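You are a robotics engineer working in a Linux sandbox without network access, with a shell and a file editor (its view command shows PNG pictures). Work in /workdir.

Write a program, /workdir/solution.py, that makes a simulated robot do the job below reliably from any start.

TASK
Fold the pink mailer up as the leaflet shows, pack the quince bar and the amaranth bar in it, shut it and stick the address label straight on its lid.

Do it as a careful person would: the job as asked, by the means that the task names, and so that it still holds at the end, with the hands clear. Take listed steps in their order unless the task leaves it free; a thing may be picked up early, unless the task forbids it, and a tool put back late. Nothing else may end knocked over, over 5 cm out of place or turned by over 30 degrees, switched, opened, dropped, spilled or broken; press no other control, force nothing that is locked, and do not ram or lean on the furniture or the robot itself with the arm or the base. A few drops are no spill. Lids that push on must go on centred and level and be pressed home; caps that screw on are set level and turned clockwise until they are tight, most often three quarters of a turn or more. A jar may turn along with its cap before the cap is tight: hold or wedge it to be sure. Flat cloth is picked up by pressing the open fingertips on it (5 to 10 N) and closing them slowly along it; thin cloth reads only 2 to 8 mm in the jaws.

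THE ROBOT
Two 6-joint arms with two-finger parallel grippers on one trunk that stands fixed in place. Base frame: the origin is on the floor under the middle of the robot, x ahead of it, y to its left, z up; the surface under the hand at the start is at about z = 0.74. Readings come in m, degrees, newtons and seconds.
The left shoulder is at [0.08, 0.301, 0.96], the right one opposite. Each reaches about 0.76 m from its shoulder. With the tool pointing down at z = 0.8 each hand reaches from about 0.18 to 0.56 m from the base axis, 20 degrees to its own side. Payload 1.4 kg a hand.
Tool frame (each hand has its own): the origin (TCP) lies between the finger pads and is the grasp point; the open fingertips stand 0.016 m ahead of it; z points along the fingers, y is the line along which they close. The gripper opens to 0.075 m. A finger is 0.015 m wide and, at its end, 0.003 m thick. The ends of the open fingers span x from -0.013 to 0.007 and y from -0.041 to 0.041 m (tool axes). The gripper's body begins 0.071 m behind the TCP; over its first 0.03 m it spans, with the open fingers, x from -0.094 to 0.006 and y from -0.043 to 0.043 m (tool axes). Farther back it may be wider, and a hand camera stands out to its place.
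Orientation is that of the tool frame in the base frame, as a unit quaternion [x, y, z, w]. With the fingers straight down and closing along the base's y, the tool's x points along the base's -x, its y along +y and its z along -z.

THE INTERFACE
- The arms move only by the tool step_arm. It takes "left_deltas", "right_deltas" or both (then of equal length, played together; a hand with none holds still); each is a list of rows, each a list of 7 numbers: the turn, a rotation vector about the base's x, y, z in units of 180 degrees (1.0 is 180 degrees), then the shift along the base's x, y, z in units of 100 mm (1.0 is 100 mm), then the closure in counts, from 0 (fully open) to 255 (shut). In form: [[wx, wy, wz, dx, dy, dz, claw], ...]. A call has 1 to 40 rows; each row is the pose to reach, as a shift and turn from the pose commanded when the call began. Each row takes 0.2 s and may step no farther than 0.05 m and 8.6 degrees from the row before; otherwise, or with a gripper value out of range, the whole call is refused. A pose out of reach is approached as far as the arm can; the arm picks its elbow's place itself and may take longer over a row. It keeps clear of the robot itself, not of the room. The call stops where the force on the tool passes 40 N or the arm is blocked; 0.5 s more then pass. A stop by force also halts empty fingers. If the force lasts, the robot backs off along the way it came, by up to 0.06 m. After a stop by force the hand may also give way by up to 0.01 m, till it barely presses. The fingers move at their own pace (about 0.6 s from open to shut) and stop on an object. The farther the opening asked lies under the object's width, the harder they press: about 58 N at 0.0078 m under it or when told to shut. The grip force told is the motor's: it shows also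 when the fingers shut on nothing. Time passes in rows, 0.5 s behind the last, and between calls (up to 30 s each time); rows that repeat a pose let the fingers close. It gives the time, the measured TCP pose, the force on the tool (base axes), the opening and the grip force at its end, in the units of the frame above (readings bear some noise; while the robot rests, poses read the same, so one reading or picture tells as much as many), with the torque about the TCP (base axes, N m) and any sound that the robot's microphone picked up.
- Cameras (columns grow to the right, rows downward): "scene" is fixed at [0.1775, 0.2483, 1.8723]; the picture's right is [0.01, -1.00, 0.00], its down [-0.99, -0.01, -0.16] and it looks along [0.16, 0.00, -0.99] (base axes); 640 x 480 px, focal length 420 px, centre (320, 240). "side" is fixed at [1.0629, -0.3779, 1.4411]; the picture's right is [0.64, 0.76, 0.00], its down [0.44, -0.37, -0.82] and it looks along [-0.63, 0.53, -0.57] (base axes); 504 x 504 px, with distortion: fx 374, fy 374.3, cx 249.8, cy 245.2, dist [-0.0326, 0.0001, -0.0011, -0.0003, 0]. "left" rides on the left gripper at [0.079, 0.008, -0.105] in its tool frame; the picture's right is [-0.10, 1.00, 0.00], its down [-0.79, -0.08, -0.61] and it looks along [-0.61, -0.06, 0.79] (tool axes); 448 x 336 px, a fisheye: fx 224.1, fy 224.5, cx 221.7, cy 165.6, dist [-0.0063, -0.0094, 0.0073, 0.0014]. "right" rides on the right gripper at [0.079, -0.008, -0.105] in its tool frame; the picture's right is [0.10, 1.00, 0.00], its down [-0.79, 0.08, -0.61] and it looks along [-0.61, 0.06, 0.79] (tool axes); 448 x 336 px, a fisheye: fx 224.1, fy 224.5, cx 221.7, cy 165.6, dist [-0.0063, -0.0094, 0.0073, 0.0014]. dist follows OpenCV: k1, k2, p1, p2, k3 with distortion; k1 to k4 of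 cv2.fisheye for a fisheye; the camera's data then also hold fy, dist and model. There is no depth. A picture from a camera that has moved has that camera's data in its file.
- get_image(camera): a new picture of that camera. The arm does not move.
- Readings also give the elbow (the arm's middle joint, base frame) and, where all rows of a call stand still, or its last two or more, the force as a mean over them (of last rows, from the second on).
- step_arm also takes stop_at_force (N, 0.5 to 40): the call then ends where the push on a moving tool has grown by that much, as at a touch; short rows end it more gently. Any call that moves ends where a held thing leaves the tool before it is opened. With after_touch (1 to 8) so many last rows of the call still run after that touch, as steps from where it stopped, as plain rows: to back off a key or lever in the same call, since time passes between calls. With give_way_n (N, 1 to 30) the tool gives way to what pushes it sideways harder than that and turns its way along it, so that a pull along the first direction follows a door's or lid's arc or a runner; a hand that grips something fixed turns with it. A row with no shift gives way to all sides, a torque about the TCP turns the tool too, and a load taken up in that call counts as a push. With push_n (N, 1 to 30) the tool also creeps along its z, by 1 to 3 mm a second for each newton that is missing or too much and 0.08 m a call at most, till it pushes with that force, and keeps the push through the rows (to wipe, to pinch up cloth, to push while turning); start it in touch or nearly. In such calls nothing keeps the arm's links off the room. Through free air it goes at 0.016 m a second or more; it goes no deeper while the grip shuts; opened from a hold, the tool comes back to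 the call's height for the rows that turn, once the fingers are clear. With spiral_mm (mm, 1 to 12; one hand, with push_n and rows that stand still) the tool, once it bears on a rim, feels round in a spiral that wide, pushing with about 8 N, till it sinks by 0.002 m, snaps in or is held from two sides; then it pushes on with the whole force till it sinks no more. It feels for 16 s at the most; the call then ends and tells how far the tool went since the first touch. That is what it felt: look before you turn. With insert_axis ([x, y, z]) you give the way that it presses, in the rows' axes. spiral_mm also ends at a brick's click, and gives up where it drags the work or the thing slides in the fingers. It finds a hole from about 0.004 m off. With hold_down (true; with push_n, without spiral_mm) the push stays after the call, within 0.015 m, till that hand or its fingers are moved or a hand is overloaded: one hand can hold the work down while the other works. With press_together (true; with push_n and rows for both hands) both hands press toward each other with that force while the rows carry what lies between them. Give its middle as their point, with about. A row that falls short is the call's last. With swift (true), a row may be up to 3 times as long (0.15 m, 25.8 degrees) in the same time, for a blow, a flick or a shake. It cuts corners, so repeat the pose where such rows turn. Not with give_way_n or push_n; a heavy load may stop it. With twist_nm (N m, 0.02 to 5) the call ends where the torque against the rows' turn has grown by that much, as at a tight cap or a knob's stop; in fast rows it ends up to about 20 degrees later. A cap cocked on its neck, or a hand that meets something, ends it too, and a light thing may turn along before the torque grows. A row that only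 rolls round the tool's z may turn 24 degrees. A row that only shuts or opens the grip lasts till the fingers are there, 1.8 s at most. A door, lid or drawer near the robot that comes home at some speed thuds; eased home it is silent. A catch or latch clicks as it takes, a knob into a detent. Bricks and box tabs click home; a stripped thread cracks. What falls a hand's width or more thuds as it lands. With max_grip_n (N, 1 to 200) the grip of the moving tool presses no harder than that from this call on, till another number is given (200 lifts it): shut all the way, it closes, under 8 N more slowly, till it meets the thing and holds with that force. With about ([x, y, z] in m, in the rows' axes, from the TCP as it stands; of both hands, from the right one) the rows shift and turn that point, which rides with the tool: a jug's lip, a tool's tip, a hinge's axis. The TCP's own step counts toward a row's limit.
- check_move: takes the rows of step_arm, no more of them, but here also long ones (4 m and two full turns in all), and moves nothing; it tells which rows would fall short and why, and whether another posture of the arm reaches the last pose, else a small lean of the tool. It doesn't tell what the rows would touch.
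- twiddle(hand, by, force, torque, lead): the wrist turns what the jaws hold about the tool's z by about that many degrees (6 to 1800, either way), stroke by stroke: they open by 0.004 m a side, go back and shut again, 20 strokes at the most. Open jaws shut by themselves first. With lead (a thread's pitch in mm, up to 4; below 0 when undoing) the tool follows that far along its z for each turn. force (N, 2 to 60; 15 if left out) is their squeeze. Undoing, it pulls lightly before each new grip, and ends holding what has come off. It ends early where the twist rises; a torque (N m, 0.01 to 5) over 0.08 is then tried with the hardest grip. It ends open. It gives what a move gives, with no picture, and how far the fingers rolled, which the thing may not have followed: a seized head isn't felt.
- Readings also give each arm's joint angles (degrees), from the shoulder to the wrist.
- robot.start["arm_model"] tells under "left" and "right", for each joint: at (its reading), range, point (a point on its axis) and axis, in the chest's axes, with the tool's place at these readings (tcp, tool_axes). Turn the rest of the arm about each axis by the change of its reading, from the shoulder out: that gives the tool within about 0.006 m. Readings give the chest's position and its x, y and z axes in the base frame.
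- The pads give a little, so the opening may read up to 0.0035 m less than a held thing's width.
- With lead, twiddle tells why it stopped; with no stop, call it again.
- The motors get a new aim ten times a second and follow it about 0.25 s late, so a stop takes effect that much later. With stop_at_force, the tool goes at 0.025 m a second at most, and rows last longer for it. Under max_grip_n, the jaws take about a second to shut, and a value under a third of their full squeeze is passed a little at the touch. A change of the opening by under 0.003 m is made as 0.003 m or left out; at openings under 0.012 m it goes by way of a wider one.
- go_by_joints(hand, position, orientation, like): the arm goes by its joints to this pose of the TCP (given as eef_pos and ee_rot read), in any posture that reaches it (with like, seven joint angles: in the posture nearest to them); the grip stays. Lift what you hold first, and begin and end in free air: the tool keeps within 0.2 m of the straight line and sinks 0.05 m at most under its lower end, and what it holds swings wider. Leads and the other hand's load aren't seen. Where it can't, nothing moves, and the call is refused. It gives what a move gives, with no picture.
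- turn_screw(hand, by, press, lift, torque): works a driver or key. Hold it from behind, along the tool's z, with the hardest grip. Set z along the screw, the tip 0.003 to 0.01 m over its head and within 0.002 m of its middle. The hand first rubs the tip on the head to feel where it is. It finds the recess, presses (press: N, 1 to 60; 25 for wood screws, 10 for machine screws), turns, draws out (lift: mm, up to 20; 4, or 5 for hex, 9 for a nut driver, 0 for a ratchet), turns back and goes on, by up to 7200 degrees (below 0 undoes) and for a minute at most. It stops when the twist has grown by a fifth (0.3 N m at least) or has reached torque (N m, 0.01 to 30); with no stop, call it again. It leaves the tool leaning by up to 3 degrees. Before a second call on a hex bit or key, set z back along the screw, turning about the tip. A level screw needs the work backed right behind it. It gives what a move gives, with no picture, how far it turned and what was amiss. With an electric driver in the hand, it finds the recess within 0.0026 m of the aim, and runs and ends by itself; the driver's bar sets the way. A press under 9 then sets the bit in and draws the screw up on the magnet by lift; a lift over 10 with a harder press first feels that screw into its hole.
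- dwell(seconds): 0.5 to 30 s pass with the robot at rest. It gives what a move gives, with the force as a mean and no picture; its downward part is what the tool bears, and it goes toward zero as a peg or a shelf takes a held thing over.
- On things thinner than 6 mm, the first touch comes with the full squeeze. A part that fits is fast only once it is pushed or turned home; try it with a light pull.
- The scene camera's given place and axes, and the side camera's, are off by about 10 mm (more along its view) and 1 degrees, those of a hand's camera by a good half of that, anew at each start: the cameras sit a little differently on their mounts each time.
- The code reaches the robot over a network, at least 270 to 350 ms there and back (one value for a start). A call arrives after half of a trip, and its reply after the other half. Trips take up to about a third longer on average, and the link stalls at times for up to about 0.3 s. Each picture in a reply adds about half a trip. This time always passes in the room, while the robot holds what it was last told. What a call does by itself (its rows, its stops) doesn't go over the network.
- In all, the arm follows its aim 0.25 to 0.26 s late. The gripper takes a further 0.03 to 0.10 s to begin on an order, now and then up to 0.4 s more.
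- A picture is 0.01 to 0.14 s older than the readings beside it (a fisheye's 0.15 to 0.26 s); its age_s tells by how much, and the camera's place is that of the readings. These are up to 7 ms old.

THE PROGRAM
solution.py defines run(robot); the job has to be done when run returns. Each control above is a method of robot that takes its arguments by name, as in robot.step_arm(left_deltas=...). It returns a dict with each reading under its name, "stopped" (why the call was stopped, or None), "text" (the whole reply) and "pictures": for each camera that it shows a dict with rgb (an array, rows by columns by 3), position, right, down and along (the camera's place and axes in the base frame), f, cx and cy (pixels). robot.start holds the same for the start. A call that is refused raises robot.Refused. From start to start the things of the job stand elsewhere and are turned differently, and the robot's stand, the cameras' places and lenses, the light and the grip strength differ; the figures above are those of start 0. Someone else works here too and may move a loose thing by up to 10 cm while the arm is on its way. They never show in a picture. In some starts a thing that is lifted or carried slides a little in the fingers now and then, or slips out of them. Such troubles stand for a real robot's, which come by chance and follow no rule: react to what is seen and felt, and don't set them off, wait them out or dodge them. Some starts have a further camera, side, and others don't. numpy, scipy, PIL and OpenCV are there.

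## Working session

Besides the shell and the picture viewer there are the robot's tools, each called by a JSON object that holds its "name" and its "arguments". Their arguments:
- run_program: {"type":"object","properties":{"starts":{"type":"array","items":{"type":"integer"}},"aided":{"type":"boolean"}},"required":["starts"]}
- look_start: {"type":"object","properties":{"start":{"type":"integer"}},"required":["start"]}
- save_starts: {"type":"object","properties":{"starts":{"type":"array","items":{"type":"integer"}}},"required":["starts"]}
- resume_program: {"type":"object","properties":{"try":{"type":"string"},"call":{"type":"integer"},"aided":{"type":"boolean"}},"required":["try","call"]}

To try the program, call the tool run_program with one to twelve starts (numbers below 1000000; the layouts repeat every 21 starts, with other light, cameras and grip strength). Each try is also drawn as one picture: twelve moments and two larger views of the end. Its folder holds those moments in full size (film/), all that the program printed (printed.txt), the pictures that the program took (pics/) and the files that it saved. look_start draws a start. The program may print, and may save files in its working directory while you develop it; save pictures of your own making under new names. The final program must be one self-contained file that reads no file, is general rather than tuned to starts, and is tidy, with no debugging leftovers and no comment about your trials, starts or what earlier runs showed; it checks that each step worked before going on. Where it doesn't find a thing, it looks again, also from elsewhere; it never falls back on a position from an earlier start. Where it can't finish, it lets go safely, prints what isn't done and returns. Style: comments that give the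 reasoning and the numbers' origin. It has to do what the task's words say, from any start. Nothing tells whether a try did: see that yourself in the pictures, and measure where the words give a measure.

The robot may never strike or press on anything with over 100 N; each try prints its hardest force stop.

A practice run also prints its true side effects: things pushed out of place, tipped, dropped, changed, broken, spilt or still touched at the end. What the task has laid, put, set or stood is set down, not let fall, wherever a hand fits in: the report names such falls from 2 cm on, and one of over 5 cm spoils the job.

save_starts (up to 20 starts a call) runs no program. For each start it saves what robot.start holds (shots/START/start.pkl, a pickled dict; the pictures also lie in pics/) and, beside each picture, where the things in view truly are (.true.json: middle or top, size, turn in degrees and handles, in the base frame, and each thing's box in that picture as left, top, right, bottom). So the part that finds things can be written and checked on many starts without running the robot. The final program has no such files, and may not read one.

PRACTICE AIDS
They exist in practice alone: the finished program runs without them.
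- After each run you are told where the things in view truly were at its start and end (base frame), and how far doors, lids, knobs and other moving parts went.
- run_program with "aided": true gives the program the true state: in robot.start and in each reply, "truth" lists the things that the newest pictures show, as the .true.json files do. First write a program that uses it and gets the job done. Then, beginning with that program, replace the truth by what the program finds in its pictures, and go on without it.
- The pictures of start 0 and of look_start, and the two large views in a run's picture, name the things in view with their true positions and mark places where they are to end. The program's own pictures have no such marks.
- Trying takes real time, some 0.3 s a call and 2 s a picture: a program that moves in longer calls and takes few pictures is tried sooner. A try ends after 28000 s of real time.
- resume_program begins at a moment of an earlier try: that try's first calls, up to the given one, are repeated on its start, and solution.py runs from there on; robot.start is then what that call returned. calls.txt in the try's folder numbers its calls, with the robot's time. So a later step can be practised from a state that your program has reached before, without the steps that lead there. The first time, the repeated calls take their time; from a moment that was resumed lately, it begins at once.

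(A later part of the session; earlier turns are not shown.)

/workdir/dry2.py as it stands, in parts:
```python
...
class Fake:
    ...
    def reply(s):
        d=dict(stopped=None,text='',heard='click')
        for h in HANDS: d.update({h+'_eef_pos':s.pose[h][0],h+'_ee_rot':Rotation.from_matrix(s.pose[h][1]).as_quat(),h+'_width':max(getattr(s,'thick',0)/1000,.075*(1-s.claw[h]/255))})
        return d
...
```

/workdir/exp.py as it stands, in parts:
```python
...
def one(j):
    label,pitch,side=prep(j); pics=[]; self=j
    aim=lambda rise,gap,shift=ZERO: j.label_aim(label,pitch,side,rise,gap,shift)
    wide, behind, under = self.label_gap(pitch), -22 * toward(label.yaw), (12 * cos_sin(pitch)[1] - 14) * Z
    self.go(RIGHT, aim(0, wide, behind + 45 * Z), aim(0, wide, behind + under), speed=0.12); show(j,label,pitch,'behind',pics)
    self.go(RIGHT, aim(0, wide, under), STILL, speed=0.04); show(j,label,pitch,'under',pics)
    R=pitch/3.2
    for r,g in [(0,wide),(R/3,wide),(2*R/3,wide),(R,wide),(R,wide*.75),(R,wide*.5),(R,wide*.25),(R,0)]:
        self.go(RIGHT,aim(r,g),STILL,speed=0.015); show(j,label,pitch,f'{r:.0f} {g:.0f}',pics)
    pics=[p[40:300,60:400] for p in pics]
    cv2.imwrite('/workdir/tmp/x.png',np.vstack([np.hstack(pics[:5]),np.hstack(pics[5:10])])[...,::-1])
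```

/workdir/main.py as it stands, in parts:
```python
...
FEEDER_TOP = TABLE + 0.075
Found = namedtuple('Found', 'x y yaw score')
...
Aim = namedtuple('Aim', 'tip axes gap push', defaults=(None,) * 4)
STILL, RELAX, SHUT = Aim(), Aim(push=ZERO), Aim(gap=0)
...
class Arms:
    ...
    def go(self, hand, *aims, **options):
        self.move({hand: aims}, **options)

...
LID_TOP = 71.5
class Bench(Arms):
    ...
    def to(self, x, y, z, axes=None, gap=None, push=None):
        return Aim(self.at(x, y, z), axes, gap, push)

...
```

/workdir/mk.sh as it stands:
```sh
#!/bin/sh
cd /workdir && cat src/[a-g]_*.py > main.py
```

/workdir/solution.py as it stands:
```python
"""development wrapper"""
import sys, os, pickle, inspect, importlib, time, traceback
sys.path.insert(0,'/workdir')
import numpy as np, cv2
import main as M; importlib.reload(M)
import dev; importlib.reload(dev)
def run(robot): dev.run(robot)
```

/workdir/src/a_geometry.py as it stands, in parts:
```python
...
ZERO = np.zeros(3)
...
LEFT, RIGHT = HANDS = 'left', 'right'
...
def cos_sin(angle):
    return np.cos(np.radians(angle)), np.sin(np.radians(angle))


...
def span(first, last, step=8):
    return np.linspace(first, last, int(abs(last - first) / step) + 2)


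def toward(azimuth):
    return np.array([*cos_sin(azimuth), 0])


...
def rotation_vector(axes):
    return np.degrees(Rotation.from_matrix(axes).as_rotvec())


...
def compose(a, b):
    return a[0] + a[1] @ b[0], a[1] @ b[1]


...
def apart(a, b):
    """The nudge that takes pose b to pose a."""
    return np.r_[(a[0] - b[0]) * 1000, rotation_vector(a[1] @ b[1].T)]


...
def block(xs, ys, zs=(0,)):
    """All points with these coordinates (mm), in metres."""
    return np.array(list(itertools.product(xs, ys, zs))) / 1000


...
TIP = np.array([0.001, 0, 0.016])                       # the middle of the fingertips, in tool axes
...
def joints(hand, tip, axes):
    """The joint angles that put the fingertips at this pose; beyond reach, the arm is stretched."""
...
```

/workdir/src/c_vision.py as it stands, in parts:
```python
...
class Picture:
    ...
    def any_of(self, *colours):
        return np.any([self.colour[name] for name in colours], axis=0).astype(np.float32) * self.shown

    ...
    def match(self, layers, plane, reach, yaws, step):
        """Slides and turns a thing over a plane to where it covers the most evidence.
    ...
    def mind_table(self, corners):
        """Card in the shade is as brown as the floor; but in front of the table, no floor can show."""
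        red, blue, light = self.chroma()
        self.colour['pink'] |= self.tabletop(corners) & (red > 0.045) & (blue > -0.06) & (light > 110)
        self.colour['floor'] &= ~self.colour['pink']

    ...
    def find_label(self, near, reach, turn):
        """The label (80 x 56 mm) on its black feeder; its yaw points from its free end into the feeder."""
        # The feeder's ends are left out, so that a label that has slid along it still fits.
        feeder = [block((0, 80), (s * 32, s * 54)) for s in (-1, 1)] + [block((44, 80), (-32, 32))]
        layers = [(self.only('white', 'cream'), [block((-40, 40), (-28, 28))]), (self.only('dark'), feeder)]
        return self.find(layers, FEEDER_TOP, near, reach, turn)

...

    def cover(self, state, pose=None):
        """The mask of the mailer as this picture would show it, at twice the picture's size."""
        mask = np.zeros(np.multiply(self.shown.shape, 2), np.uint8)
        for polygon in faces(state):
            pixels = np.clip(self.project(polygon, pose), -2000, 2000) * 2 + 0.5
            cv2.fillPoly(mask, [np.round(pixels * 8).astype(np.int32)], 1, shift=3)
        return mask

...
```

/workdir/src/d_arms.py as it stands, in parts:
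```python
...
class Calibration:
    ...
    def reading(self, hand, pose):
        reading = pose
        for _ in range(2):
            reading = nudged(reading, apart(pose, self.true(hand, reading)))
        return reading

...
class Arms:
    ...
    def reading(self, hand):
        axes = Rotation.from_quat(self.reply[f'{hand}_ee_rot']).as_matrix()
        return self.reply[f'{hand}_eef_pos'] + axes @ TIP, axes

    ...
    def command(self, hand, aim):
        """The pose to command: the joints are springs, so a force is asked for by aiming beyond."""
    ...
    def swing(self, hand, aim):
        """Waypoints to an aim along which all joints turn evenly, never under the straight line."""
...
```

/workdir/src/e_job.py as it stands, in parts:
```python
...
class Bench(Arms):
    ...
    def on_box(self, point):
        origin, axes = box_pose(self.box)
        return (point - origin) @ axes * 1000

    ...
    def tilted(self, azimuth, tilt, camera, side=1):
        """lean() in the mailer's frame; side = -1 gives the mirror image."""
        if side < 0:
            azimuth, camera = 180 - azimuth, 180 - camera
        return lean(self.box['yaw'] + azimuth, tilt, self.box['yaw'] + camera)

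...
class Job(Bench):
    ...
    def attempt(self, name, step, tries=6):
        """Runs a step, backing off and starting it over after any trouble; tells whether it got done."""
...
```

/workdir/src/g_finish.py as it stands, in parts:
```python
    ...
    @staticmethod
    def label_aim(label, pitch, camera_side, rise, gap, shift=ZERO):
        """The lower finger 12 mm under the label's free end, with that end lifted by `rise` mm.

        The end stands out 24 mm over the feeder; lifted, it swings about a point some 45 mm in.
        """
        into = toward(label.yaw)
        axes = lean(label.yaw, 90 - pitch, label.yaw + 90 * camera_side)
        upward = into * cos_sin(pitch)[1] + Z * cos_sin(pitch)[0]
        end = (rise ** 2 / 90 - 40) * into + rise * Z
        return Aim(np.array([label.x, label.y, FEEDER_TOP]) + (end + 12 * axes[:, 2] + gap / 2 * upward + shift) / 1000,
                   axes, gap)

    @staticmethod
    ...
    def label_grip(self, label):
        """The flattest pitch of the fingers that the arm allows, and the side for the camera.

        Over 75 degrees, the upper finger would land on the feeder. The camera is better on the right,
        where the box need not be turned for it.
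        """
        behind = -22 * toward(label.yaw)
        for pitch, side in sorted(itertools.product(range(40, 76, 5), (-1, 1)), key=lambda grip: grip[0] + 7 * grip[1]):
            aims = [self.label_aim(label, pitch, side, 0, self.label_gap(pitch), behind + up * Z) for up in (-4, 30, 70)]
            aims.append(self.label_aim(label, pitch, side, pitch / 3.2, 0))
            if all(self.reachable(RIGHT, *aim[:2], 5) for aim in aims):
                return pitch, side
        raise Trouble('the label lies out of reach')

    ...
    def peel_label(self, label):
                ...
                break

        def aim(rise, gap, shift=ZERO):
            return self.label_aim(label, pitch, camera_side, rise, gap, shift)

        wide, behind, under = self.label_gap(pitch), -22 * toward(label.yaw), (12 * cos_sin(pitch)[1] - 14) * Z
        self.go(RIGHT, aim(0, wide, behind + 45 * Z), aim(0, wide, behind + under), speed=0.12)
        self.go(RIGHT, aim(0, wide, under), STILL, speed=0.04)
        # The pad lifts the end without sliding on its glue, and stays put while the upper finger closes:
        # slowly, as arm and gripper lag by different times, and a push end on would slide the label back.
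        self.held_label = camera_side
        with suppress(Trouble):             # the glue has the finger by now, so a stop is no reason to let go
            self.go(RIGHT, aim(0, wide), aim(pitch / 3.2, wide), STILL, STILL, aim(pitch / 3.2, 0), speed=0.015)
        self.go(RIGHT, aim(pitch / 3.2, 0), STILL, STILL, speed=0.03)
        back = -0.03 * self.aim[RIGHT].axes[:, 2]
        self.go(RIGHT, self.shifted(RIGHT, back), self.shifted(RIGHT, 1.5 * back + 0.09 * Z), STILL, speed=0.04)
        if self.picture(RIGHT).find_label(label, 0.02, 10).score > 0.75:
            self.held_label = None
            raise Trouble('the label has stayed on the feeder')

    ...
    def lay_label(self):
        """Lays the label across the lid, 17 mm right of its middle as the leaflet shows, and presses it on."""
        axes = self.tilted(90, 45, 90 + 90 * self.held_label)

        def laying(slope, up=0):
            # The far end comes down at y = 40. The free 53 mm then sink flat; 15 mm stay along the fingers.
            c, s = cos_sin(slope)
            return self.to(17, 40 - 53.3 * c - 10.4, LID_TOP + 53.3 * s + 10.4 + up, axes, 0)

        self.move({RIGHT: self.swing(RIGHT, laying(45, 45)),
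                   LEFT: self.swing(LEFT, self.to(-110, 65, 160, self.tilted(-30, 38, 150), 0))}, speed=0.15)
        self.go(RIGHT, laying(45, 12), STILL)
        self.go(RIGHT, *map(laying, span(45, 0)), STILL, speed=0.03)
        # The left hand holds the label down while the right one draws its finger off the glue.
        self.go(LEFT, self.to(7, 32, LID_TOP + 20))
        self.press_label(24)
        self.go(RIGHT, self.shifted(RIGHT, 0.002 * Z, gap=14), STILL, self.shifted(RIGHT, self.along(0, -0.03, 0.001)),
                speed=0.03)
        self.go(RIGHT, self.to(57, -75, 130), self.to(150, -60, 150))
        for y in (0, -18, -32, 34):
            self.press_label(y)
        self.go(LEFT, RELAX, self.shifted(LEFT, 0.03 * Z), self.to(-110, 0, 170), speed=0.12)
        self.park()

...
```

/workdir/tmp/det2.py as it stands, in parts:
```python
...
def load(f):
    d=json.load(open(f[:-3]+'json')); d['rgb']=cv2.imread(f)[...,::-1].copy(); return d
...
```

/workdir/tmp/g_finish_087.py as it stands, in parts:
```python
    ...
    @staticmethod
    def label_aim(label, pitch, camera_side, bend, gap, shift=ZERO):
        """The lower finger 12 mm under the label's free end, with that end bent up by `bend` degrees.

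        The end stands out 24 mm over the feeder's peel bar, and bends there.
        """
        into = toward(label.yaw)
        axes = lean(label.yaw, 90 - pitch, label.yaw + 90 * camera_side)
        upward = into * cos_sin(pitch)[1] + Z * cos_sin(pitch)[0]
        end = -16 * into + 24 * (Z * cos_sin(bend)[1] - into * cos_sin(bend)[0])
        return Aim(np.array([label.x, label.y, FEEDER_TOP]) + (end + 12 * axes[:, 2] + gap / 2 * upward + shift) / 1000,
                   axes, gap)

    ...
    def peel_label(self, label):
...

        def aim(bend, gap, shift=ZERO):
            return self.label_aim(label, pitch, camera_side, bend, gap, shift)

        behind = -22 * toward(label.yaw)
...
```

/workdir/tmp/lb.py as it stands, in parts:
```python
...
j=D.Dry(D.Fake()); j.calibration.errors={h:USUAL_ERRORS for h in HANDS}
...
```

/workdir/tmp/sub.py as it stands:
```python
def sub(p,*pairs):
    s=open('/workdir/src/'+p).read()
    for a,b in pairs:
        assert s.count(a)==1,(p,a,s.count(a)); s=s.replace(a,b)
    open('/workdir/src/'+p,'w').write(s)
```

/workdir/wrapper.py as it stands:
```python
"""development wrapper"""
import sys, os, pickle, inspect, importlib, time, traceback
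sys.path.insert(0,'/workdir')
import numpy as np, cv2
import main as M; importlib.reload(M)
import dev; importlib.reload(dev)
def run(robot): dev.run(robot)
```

```bash
cd /workdir; sed -n 112,120p src/a_geometry.py; cat >> exp.py <<'EOF'
def rowto(j,hand,aim):
    tip,axes=j.command(hand,aim._replace(push=ZERO)); t0,a0=j.sent[hand]
    return [*(rotation_vector(axes@a0.T)/180).tolist(),*(((tip-axes@TIP)-(t0-a0@TIP))*10).tolist(),100]
def two(j):
    label=Found(0.316,-0.317,-14.7,1); pitch,side=65,-1; R=pitch/3.2
    aim=lambda rise,gap,shift=ZERO: j.label_aim(label,pitch,side,rise,gap,shift)
    j.go(RIGHT,*j.swing(RIGHT,aim(R,0,-0*X+60*Z)),speed=0.2)
    for dx in (10,5,0,-5,-10,-20):
        for p in (65,70):
            a=j.label_aim(label,p,side,p/3.2,0,dx*X)
            r=j.robot.r.check_move(right_deltas=[rowto(j,RIGHT,a)]); j.robot.say('   ',p,dx,r['text'][:300].replace('\n',' '))
    j.go(RIGHT,aim(R,0,20*X+10*Z),STILL,speed=0.05)
    for dx in (10,5,0,-5):
        a=aim(R,0,dx*X+10*Z)
        try: j.go(RIGHT,a,STILL,STILL,speed=0.02)
        except Trouble as e: j.robot.say('    trouble',e)
        j.robot.say('   ',dx,np.round(apart(j.reading(RIGHT),j.sent[RIGHT]),1),np.round(j.reply['right_joint angles'],1),np.round(joints(RIGHT,*j.sent[RIGHT]),1),np.round(j.reply['right_wrist_force'],1),j.reply['text'][:120].replace('\n',' '))
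EOF
echo '{"try":"113_start31","call":405,"exp":"two"}' > cfg.json
```

```text
STIFFNESS = np.array([220, 260, 170, 14, 16, 11])       # N m per radian: how far the joints give
TIP = np.array([0.001, 0, 0.016])                       # the middle of the fingertips, in tool axes
TO_TIP = np.array([0.1823, 0, -0.045])                  # the same point, from the wrist's centre
# Points over the gripper's body, its camera and the wrist, from the fingertips in tool axes.
BULK = np.concatenate([block((-95, -45, 5), (-47, 0, 47), (-138, -87)),
                       block((61, 103), (-26, 26), (-151, -111)),
                       block((-80, -45, -10), (-35, 0, 35), (-216, -180, -150))])
```

{"name": "resume_program", "arguments": {"try": "113_start31", "call": 405}}

```text
start 31: the program ran to its end; ended at 1180 s after 18 calls; force stops 0; side effects: none; picture: runs/115_start31/film.png
truly, at the start (base frame, m): pink mailer middle [0.495, -0.106, 0.741], turned 1.0 degrees; quince bar middle [0.443, 0.288, 0.75], turned -122.0 degrees; pink mailer inside top [0.495, -0.102, 0.743], turned 1.0 degrees; amaranth bar middle [0.415, 0.423, 0.749], turned 52.0 degrees; address label middle [0.314, -0.318, 0.815], turned -105.0 degrees; pink mailer left inner wall middle [0.298, -0.109, 0.741], turned to -0.0 degrees (shut 90.0, open 0.0); pink mailer left wall top middle [0.335, -0.108, 0.741], turned to -0.0 degrees (shut 90.0, open 0.0); pink mailer left outer wall middle [0.372, -0.108, 0.741], turned to -0.0 degrees (shut 90.0, open 0.0); pink mailer left front ear middle [0.388, -0.191, 0.741], turned to -0.0 degrees (shut 90.0, open 0.0); pink mailer left back ear middle [0.386, -0.023, 0.741], turned to 0.0 degrees (shut 90.0, open 0.0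); pink mailer left lid wing middle [0.39, 0.062, 0.741], turned to 0.0 degrees (shut 90.0, open 0.0); pink mailer tuck flap middle [0.491, 0.144, 0.741], turned to -0.0 degrees (shut 90.0, open 0.0); label feeder middle [0.356, -0.329, 0.777], turned -105.0 degrees; pink mailer lid middle [0.492, 0.064, 0.741], turned to -0.0 degrees (shut 90.0, open 0.0); pink mailer front wall middle [0.496, -0.191, 0.741], turned to 0.0 degrees (shut 90.0, open 0.0); pink mailer back wall middle [0.493, -0.02, 0.741], turned to -0.0 degrees (shut 90.0, open 0.0)
truly, at the end (base frame, m): address label middle [0.314, -0.318, 0.815], turned -105.0 degrees; label feeder middle [0.356, -0.329, 0.777], turned -105.0 degrees; pink mailer right wall top middle [0.409, -0.019, 0.809], turned to 93.8 degrees (shut 90.0, open 0.0); pink mailer right inner wall middle [0.408, -0.015, 0.776], turned to 85.6 degrees (shut 90.0, open 0.0); pink mailer front wall middle [0.344, 0.057, 0.775], turned to 89.3 degrees (shut 90.0, open 0.0); pink mailer lid middle [0.396, 0.065, 0.807], turned to 91.4 degrees (shut 90.0, open 0.0); pink mailer back wall middle [0.446, 0.073, 0.776], turned to 91.1 degrees (shut 90.0, open 0.0)
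truly, parts that move: pink mailer left inner wall turns from 90 (shut) to 0 (open) degrees: -0 at the start, -0 to -0 on the way, -0 at the end; pink mailer left wall top turns from 90 (shut) to 0 (open) degrees: -0 at the start, -0 to -0 on the way, -0 at the end; pink mailer left outer wall turns from 90 (shut) to 0 (open) degrees: -0 at the start, -0 to -0 on the way, -0 at the end; pink mailer left front ear turns from 90 (shut) to 0 (open) degrees: -0 at the start, -0 to -0 on the way, -0 at the end; pink mailer left back ear turns from 90 (shut) to 0 (open) degrees: 0 at the start, 0 to 0 on the way, 0 at the end; pink mailer left lid wing turns from 90 (shut) to 0 (open) degrees: 0 at the start, 0 to 0 on the way, 0 at the end; pink mailer tuck flap turns from 90 (shut) to 0 (open) degrees: -0 at the start, -0 to 88.2 on the way, 88.2 at the end; pink mailer lid turns from 90 (shut) to 0 (open) degrees: -0 at the start, -0 to 91.4 on the way, 91.4 at the end
```

```bash
cd /workdir; grep "^    " runs/115_start31/dev.log | cut -c1-330
```

```text
    65 10 every row is in reach
    70 10 every row is in reach
    65 5 every row is in reach
    70 5 every row is in reach
    65 0 every row is in reach
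    70 0 every row is in reach
    65 -5 every row is in reach
    70 -5 every row is in reach
    65 -10 every row is in reach
    70 -10 every row is in reach
    65 -20 every row is in reach
    70 -20 every row is in reach
    10 [-1.8 -1.4 -3.3 -0.4  0.4 -0.6] [ 16.5 -14.4   0.  154.9  19.2 101.8 -62.6] [ 16.4 -15.3 154.6  19.6 -11.3 -63.2] [ 2.8  0.1 -1.2] time: 1174.7 left_eef_pos: [0.1994, 0.5479, 0.9622] left_ee_rot: [-0.489, 0.872, 0.005, 0.037] left_wrist_force: [-0.8, 
    5 [-1.7 -2.6 -3.5 -0.5  0.4 -0.7] [ 16.7 -15.6   0.  155.7  19.6 101.9 -62.3] [ 16.8 -16.6 155.5  20.2 -11.4 -62.7] [ 2.1  0.8 -0.8] time: 1176.3 left_eef_pos: [0.1994, 0.548, 0.9622] left_ee_rot: [-0.489, 0.872, 0.005, 0.037] left_wrist_force: [0.2, -1
    0 [-3.  -3.6 -3.4 -0.4  0.4 -0.7] [ 16.9 -17.5   0.  156.9  20.4 102.  -62.1] [ 17.3 -18.  156.3  20.8 -11.6 -62.2] [1.4 0.6 0.2] time: 1177.9 left_eef_pos: [0.1994, 0.548, 0.9622] left_ee_rot: [-0.489, 0.872, 0.005, 0.037] left_wrist_force: [0.5, -0
    -5 [-3.  -3.4 -3.7 -0.5  0.7 -0.7] [ 17.5 -18.7   0.  157.5  21.2 102.1 -61.6] [ 17.8 -19.4 157.1  21.5 -11.8 -61.8] [ 2.4 -0.1 -0.6] time: 1179.5 left_eef_pos: [0.1994, 0.548, 0.9622] left_ee_rot: [-0.489, 0.872, 0.005, 0.037] left_wrist_force: [0.0, -1
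```

```bash
cd /workdir/tmp; python3 - <<'EOF'
from sub import sub
sub('g_finish.py',
('''    def label_aim(label, pitch, camera_side, rise, gap, shift=ZERO):
        """The lower finger 12 mm under the label's free end, with that end lifted by `rise` mm.

        The end stands out 24 mm over the feeder; lifted, it swings about a point some 45 mm in.
        """
''','''    def label_aim(label, pitch, camera_side, bend, gap, shift=ZERO):
        """The lower finger 17 mm under the label's free end, with that end bent up by `bend` degrees.

        The end stands out 24 mm over the feeder, and bends just behind its edge: at a third of the label.
        """
'''),
('''        end = (rise ** 2 / 90 - 40) * into + rise * Z
        return Aim(np.array([label.x, label.y, FEEDER_TOP]) + (end + 12 * axes[:, 2] + gap / 2 * upward + shift) / 1000,
                   axes, gap)
''','''        end = -13.3 * into + 26.7 * (Z * cos_sin(bend)[1] - into * cos_sin(bend)[0])
        tip = end + 17 * axes[:, 2] + gap / 2 * upward + shift
        return Aim(np.array([label.x, label.y, FEEDER_TOP]) + tip / 1000, axes, gap)
'''),
('aims.append(self.label_aim(label, pitch, side, pitch / 3.2, 0))','aims.append(self.label_aim(label, pitch, side, pitch, 0, -8 * toward(label.yaw)))'),
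('''        def aim(rise, gap, shift=ZERO):
            return self.label_aim(label, pitch, camera_side, rise, gap, shift)
''','''        def aim(bend, gap, shift=ZERO):
            return self.label_aim(label, pitch, camera_side, bend, gap, shift + SH)
'''),
("(12 * cos_sin(pitch)[1] - 14) * Z","(17 * cos_sin(pitch)[1] - 14) * Z"),
('''        # The pad lifts the end without sliding on its glue, and stays put while the upper finger closes:
        # slowly, as arm and gripper lag by different times, and a push end on would slide the label back.
''','''        # The pad bends the end up till it lies along the fingers, which would else squeeze it out like a pip.
        # It stays put while the upper finger closes: slowly, as arm and gripper lag by different times.
'''),
('''            self.go(RIGHT, aim(0, wide), aim(pitch / 3.2, wide), STILL, STILL, aim(pitch / 3.2, 0), speed=0.015)
        self.go(RIGHT, aim(pitch / 3.2, 0), STILL, STILL, speed=0.03)
''','''            self.go(RIGHT, *(aim(bend, wide) for bend in span(10, pitch)), STILL, STILL, aim(pitch, 0), speed=0.015)
        self.go(RIGHT, aim(pitch, 0), STILL, STILL, speed=0.03)
'''),
('''            return self.to(17, 40 - 53.3 * c - 10.4, LID_TOP + 53.3 * s + 10.4 + up, axes, 0)''',
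 '''            return self.to(17, 40 - 53.3 * c - 7.5, LID_TOP + 53.3 * s + 7.5 + up, axes, 0)'''),
("15 mm stay along the fingers","10 mm stay along the fingers"),
)
EOF
cd ..; grep -n "def span" -A4 src/a_geometry.py; sed -i 's/shift + SH)/shift + self.__dict__.get("SH", 0))/' src/g_finish.py; ./mk.sh; cat tmp/lb.py | head -30
cat >> exp.py <<'EOF'
import json
def three(j):
    c=json.load(open('/workdir/cfg.json')); j.find_label(); j.SH=c['sh'][0]*toward(j.label.yaw)+c['sh'][1]*Z
    j.robot.say('   grip',j.label_grip(j.label))
    j.attempt('stick',j.stick_label,1)
EOF
echo '{"try":"113_start31","call":405,"exp":"three","sh":[0,0]}' > cfg.json
```

```text
43:def span(first, last, step=8):
44-    return np.linspace(first, last, int(abs(last - first) / step) + 2)
45-
46-
47-def toward(azimuth):
import sys; sys.path.insert(0,'/workdir')
import numpy as np, dry2 as D
from main import *
j=D.Dry(D.Fake()); j.calibration.errors={h:USUAL_ERRORS for h in HANDS}
for k,(c,yaw) in enumerate(D.LAB):
    print(k,np.round(c[:2],2),round(wrap(yaw)),*[j.label_grip(Found(c[0]+dx,c[1],yaw,1)) for dx in (0.008,0,-.008,-.02)])
```

{"name": "resume_program", "arguments": {"try": "113_start31", "call": 405, "aided": true}}

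```text
start 31: the program ran to its end; ended at 1235 s after 30 calls; force stops 0; side effects: none; picture: runs/116_start31/film.png
truly, at the start (base frame, m): pink mailer middle [0.495, -0.106, 0.741], turned 1.0 degrees; quince bar middle [0.443, 0.288, 0.75], turned -122.0 degrees; pink mailer inside top [0.495, -0.102, 0.743], turned 1.0 degrees; amaranth bar middle [0.415, 0.423, 0.749], turned 52.0 degrees; address label middle [0.314, -0.318, 0.815], turned -105.0 degrees; pink mailer left inner wall middle [0.298, -0.109, 0.741], turned to -0.0 degrees (shut 90.0, open 0.0); pink mailer left wall top middle [0.335, -0.108, 0.741], turned to -0.0 degrees (shut 90.0, open 0.0); pink mailer left outer wall middle [0.372, -0.108, 0.741], turned to -0.0 degrees (shut 90.0, open 0.0); pink mailer left front ear middle [0.388, -0.191, 0.741], turned to -0.0 degrees (shut 90.0, open 0.0); pink mailer left back ear middle [0.386, -0.023, 0.741], turned to 0.0 degrees (shut 90.0, open 0.0); pink mailer left lid wing middle [0.39, 0.062, 0.741], turned to 0.0 degrees (shut 90.0, open 0.0); pink mailer tuck flap middle [0.491, 0.144, 0.741], turned to -0.0 degrees (shut 90.0, open 0.0); label feeder middle [0.356, -0.329, 0.777], turned -105.0 degrees; pink mailer lid middle [0.492, 0.064, 0.741], turned to -0.0 degrees (shut 90.0, open 0.0); pink mailer front wall middle [0.496, -0.191, 0.741], turned to 0.0 degrees (shut 90.0, open 0.0); pink mailer back wall middle [0.493, -0.02, 0.741], turned to -0.0 degrees (shut 90.0, open 0.0)
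truly, at the end (base frame, m): address label middle [0.385, 0.045, 0.809], turned -82.0 degrees; label feeder middle [0.355, -0.329, 0.777], turned -105.0 degrees
truly, parts that move: pink mailer left inner wall turns from 90 (shut) to 0 (open) degrees: -0 at the start, -0 to 89.1 on the way, 89.1 at the end; pink mailer left wall top turns from 90 (shut) to 0 (open) degrees: -0 at the start, -0 to 90.4 on the way, 90.3 at the end; pink mailer left outer wall turns from 90 (shut) to 0 (open) degrees: -0 at the start, -0 to 89.6 on the way, 89.6 at the end; pink mailer left front ear turns from 90 (shut) to 0 (open) degrees: -0 at the start, -0 to -0 on the way, -0 at the end; pink mailer left back ear turns from 90 (shut) to 0 (open) degrees: 0 at the start, 0 to 0 on the way, 0 at the end; pink mailer left lid wing turns from 90 (shut) to 0 (open) degrees: 0 at the start, 0 to 89.1 on the way, 89.1 at the end; pink mailer tuck flap turns from 90 (shut) to 0 (open) degrees: -0 at the start, -0 to 88.2 on the way, 88.2 at the end; pink mailer lid turns from 90 (shut) to 0 (open) degrees: -0 at the start, -0 to 91.5 on the way, 91.5 at the end
```

```bash
cd /workdir; cut -c1-150 runs/116_start31/dev.log | sed -n 3,40p; python3 tmp/lb.py | cut -c1-80
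```

```text
   grip (65, -1)
== stick (call 406)
407 1162s from_above:904<stick_label scene 
   look {'x': 396, 'y': 66, 'yaw': -81} true None {}
408 1162s overview:876<search scene 
   found the label [318.0, -313.0, -17.0, 100.0]
409 1170s peel_label:1804<stick_label R[319,-150,122]w52f3 RT=94 RO=90 RI=86 RW=90 front=89 tuck=88 lid=91 back=91 LW=89 LT=90 LI=89 LO=90
410 1170s peel_label:1805<stick_label right 
411 1172s peel_label:1817<stick_label R[362,-158,73]w75f2 
412 1174s peel_label:1818<stick_label R[370,-139,74]w75f2 
413 1181s peel_label:1823<stick_label R[363,-151,83]w1f3 label=(322,-319,832,-105,'tilt16')
414 1182s peel_label:1824<stick_label R[363,-151,83]w0f1 label=(322,-320,832,-105,'tilt15')
415 1186s peel_label:1826<stick_label R[355,-173,211]w0f2 label=(285,-309,940,-105,'tilt63')
416 1186s peel_label:1827<stick_label right 
417 1193s lay_label:1844<stick_label L[-112,61,155]w0f5 R[17,-9,157]w0f2 label=(396,52,887,-81,'tilt45')
418 1195s lay_label:1846<stick_label R[18,-10,125]w0f0 label=(395,51,855,-82,'tilt45')
419 1199s lay_label:1847<stick_label R[20,-24,76]w0f2 label=(390,46,822,-82,'tilt11')
420 1201s lay_label:1849<stick_label L[6,26,88]w0f7 
421 1203s press_label:1832<lay_label L[16,19,74]w0f2 
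422 1204s press_label:1833<lay_label L[15,19,71]w0f17 label=(390,46,822,-82,'tilt12')
423 1207s lay_label:1851<stick_label R[19,-51,77]w14f2 label=(385,45,812,-82,'tilt6')
424 1210s lay_label:1853<stick_label R[151,-62,148]w14f4 label=(385,45,812,-82,'tilt4')
425 1212s press_label:1832<lay_label L[16,-6,73]w0f4 label=(385,45,809,-82,'tilt3')
426 1213s press_label:1833<lay_label L[15,-6,71]w0f17 
427 1215s press_label:1832<lay_label L[15,-23,73]w0f2 
428 1217s press_label:1833<lay_label L[14,-23,70]w0f18 
429 1219s press_label:1832<lay_label L[16,-36,73]w0f2 
430 1221s press_label:1833<lay_label L[15,-37,71]w0f18 
431 1223s press_label:1832<lay_label L[16,28,74]w0f4 
432 1225s press_label:1833<lay_label L[16,26,71]w0f16 
433 1228s lay_label:1856<stick_label L[-111,-3,163]w0f2 
434 1234s park:789<lay_label L[-507,-123,204]w0f5 R[577,-287,206]w14f3 
435 1234s from_above:904<stick_label scene 
   look {'x': 396, 'y': 65, 'yaw': -82} true None {}
0 [ 0.41 -0.25] 1 (45, -1) (45, -1) (45, -1) (50, -1)
1 [ 0.47 -0.41] 32 (40, 1) (40, 1) (40, 1) (40, 1)
2 [ 0.46 -0.3 ] -33 (40, -1) (40, -1) (40, -1) (40, -1)
3 [ 0.4  -0.39] 4 (50, -1) (50, -1) (55, -1) (55, -1)
4 [ 0.48 -0.34] 27 (40, 1) (40, 1) (40, 1) (40, 1)
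5 [ 0.4  -0.39] -15 (50, -1) (50, -1) (50, -1) (55, -1)
6 [ 0.43 -0.38] 23 (40, 1) (40, 1) (40, 1) (40, 1)
7 [ 0.38 -0.41] 0 (55, -1) (55, -1) (55, -1) (60, -1)
8 [ 0.39 -0.36] 11 (40, 1) (55, -1) (55, -1) (45, 1)
9 [ 0.38 -0.34] -6 (55, -1) (55, -1) (55, -1) (60, -1)
10 [ 0.31 -0.32] -15 (65, -1) (65, -1) (65, -1) (70, -1)
11 [ 0.46 -0.37] -14 (40, -1) (40, -1) (40, -1) (40, -1)
12 [ 0.32 -0.26] 0 (60, -1) (60, -1) (65, -1) (70, -1)
13 [ 0.42 -0.44] -10 (45, -1) (45, -1) (45, -1) (50, -1)
14 [ 0.37 -0.31] 0 (55, -1) (60, -1) (60, -1) (60, -1)
15 [ 0.32 -0.32] 6 (65, -1) (65, -1) (70, -1) (70, -1)
16 [ 0.53 -0.43] -12 (40, -1) (40, -1) (40, -1) (40, -1)
17 [ 0.46 -0.4 ] 10 (40, -1) (40, -1) (40, -1) (40, 1)
18 [ 0.39 -0.4 ] -36 (40, -1) (40, -1) (40, -1) (45, -1)
19 [ 0.42 -0.31] -27 (40, -1) (40, -1) (40, -1) (40, -1)
20 [ 0.47 -0.39] -31 (40, -1) (40, -1) (40, -1) (40, -1)
```

```bash
cd /workdir/tmp; python3 - <<'EOF'
from sub import sub
sub('c_vision.py',
('''    def cover(self, state, pose=None):''','''    def find_held_label(self, tip, axes):
        """How far the label stands out of the fingers at this pose, and how it lies aside and askew."""
        normal = axes[:, 1] * np.sign(axes[2, 1])
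        plane = tip, np.column_stack([axes[:, 2], np.cross(normal, axes[:, 2]), normal])
        # Its far half shows: pale, with no pale thing beyond it or beside it.
        pale = self.shown - 2 * self.any_of('pink', 'green', 'floor')
        around = [block((-40, 0), (s * 29, s * 37)) for s in (-1, 1)]
        layers = [(pale, [block((-40, 0), (-28, 28))]), (-pale, [block((1, 11), (-28, 28))]), (-pale, around)]
        found = self.match(layers, compose(plane, (0.063 * X, np.eye(3))), 0.016, span(-8, 8, 1), 0.001)
        return found._replace(x=found.x + 0.063)

    def cover(self, state, pose=None):'''))
sub('g_finish.py',
('''        axes = self.tilted(90, 45, 90 + 90 * self.held_label)

        def laying(slope, up=0):
            # The far end comes down at y = 40. The free 53 mm then sink flat; 10 mm stay along the fingers.
            c, s = cos_sin(slope)
            return self.to(17, 40 - 53.3 * c - 7.5, LID_TOP + 53.3 * s + 7.5 + up, axes, 0)
''','''        axes, x, y, stub = self.tilted(90, 45, 90 + 90 * self.held_label), 17, 40, 7

        def laying(slope, up=0):
            # The far end comes down at (x, y). Two thirds then sink flat; the rest stays along the fingers.
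            c, s = cos_sin(slope)
            return self.to(x, y - 53.3 * c - stub, LID_TOP + max(53.3 * s + stub, 5) + up, axes, 0)
'''),
('''        self.go(RIGHT, laying(45, 12), STILL)
''','''        self.go(RIGHT, laying(45, 14), STILL)
        # The label lies some millimetres deeper or shallower in the grip, and the hand trails its aim.
        picture = self.picture('scene')
        picture.mind_table(self.table)
        seen = picture.find_held_label(self.tip(RIGHT), axes)
        self.robot.say('   held', np.round(np.multiply(seen, (1000, 1000, 1, 100))))
        x, y, _ = (x, y, 0) + self.on_box(self.aim[RIGHT].tip) - self.on_box(self.tip(RIGHT))
        if seen.score > 0.6:
            x, stub = x + 1000 * seen.y, (1000 * seen.x - 53.3) * cos_sin(45)[0]
        self.go(RIGHT, laying(45, 14), STILL)
'''))
EOF
cd ..; ./mk.sh; grep -n "^X, Y, Z\|^ZERO" src/a_geometry.py; echo '{"try":"113_start31","call":405,"exp":"three","sh":[0,0]}' > cfg.json
```

```text
21:X, Y, Z = np.eye(3)
22:ZERO = np.zeros(3)
```

{"name": "resume_program", "arguments": {"try": "113_start31", "call": 405, "aided": true}}

```text
start 31: the program ran to its end; ended at 1236 s after 32 calls; force stops 0; side effects: none; picture: runs/117_start31/film.png
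truly, at the start (base frame, m): pink mailer middle [0.495, -0.106, 0.741], turned 1.0 degrees; quince bar middle [0.443, 0.288, 0.75], turned -122.0 degrees; pink mailer inside top [0.495, -0.102, 0.743], turned 1.0 degrees; amaranth bar middle [0.415, 0.423, 0.749], turned 52.0 degrees; address label middle [0.314, -0.318, 0.815], turned -105.0 degrees; pink mailer left inner wall middle [0.298, -0.109, 0.741], turned to -0.0 degrees (shut 90.0, open 0.0); pink mailer left wall top middle [0.335, -0.108, 0.741], turned to -0.0 degrees (shut 90.0, open 0.0); pink mailer left outer wall middle [0.372, -0.108, 0.741], turned to -0.0 degrees (shut 90.0, open 0.0); pink mailer left front ear middle [0.388, -0.191, 0.741], turned to -0.0 degrees (shut 90.0, open 0.0); pink mailer left back ear middle [0.386, -0.023, 0.741], turned to 0.0 degrees (shut 90.0, open 0.0); pink mailer left lid wing middle [0.39, 0.062, 0.741], turned to 0.0 degrees (shut 90.0, open 0.0); pink mailer tuck flap middle [0.491, 0.144, 0.741], turned to -0.0 degrees (shut 90.0, open 0.0); label feeder middle [0.356, -0.329, 0.777], turned -105.0 degrees; pink mailer lid middle [0.492, 0.064, 0.741], turned to -0.0 degrees (shut 90.0, open 0.0); pink mailer front wall middle [0.496, -0.191, 0.741], turned to 0.0 degrees (shut 90.0, open 0.0); pink mailer back wall middle [0.493, -0.02, 0.741], turned to -0.0 degrees (shut 90.0, open 0.0)
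truly, at the end (base frame, m): address label middle [0.403, 0.042, 0.809], turned -81.0 degrees; label feeder middle [0.356, -0.329, 0.777], turned -105.0 degrees
truly, parts that move: pink mailer left inner wall turns from 90 (shut) to 0 (open) degrees: -0 at the start, -0 to 89.1 on the way, 89.1 at the end; pink mailer left wall top turns from 90 (shut) to 0 (open) degrees: -0 at the start, -0 to 90.4 on the way, 90.3 at the end; pink mailer left outer wall turns from 90 (shut) to 0 (open) degrees: -0 at the start, -0 to 89.6 on the way, 89.6 at the end; pink mailer left front ear turns from 90 (shut) to 0 (open) degrees: -0 at the start, -0 to -0 on the way, -0 at the end; pink mailer left back ear turns from 90 (shut) to 0 (open) degrees: 0 at the start, 0 to 0 on the way, 0 at the end; pink mailer left lid wing turns from 90 (shut) to 0 (open) degrees: 0 at the start, 0 to 89.1 on the way, 89.1 at the end; pink mailer tuck flap turns from 90 (shut) to 0 (open) degrees: -0 at the start, -0 to 88.2 on the way, 88.2 at the end; pink mailer lid turns from 90 (shut) to 0 (open) degrees: -0 at the start, -0 to 91.5 on the way, 91.5 at the end
```

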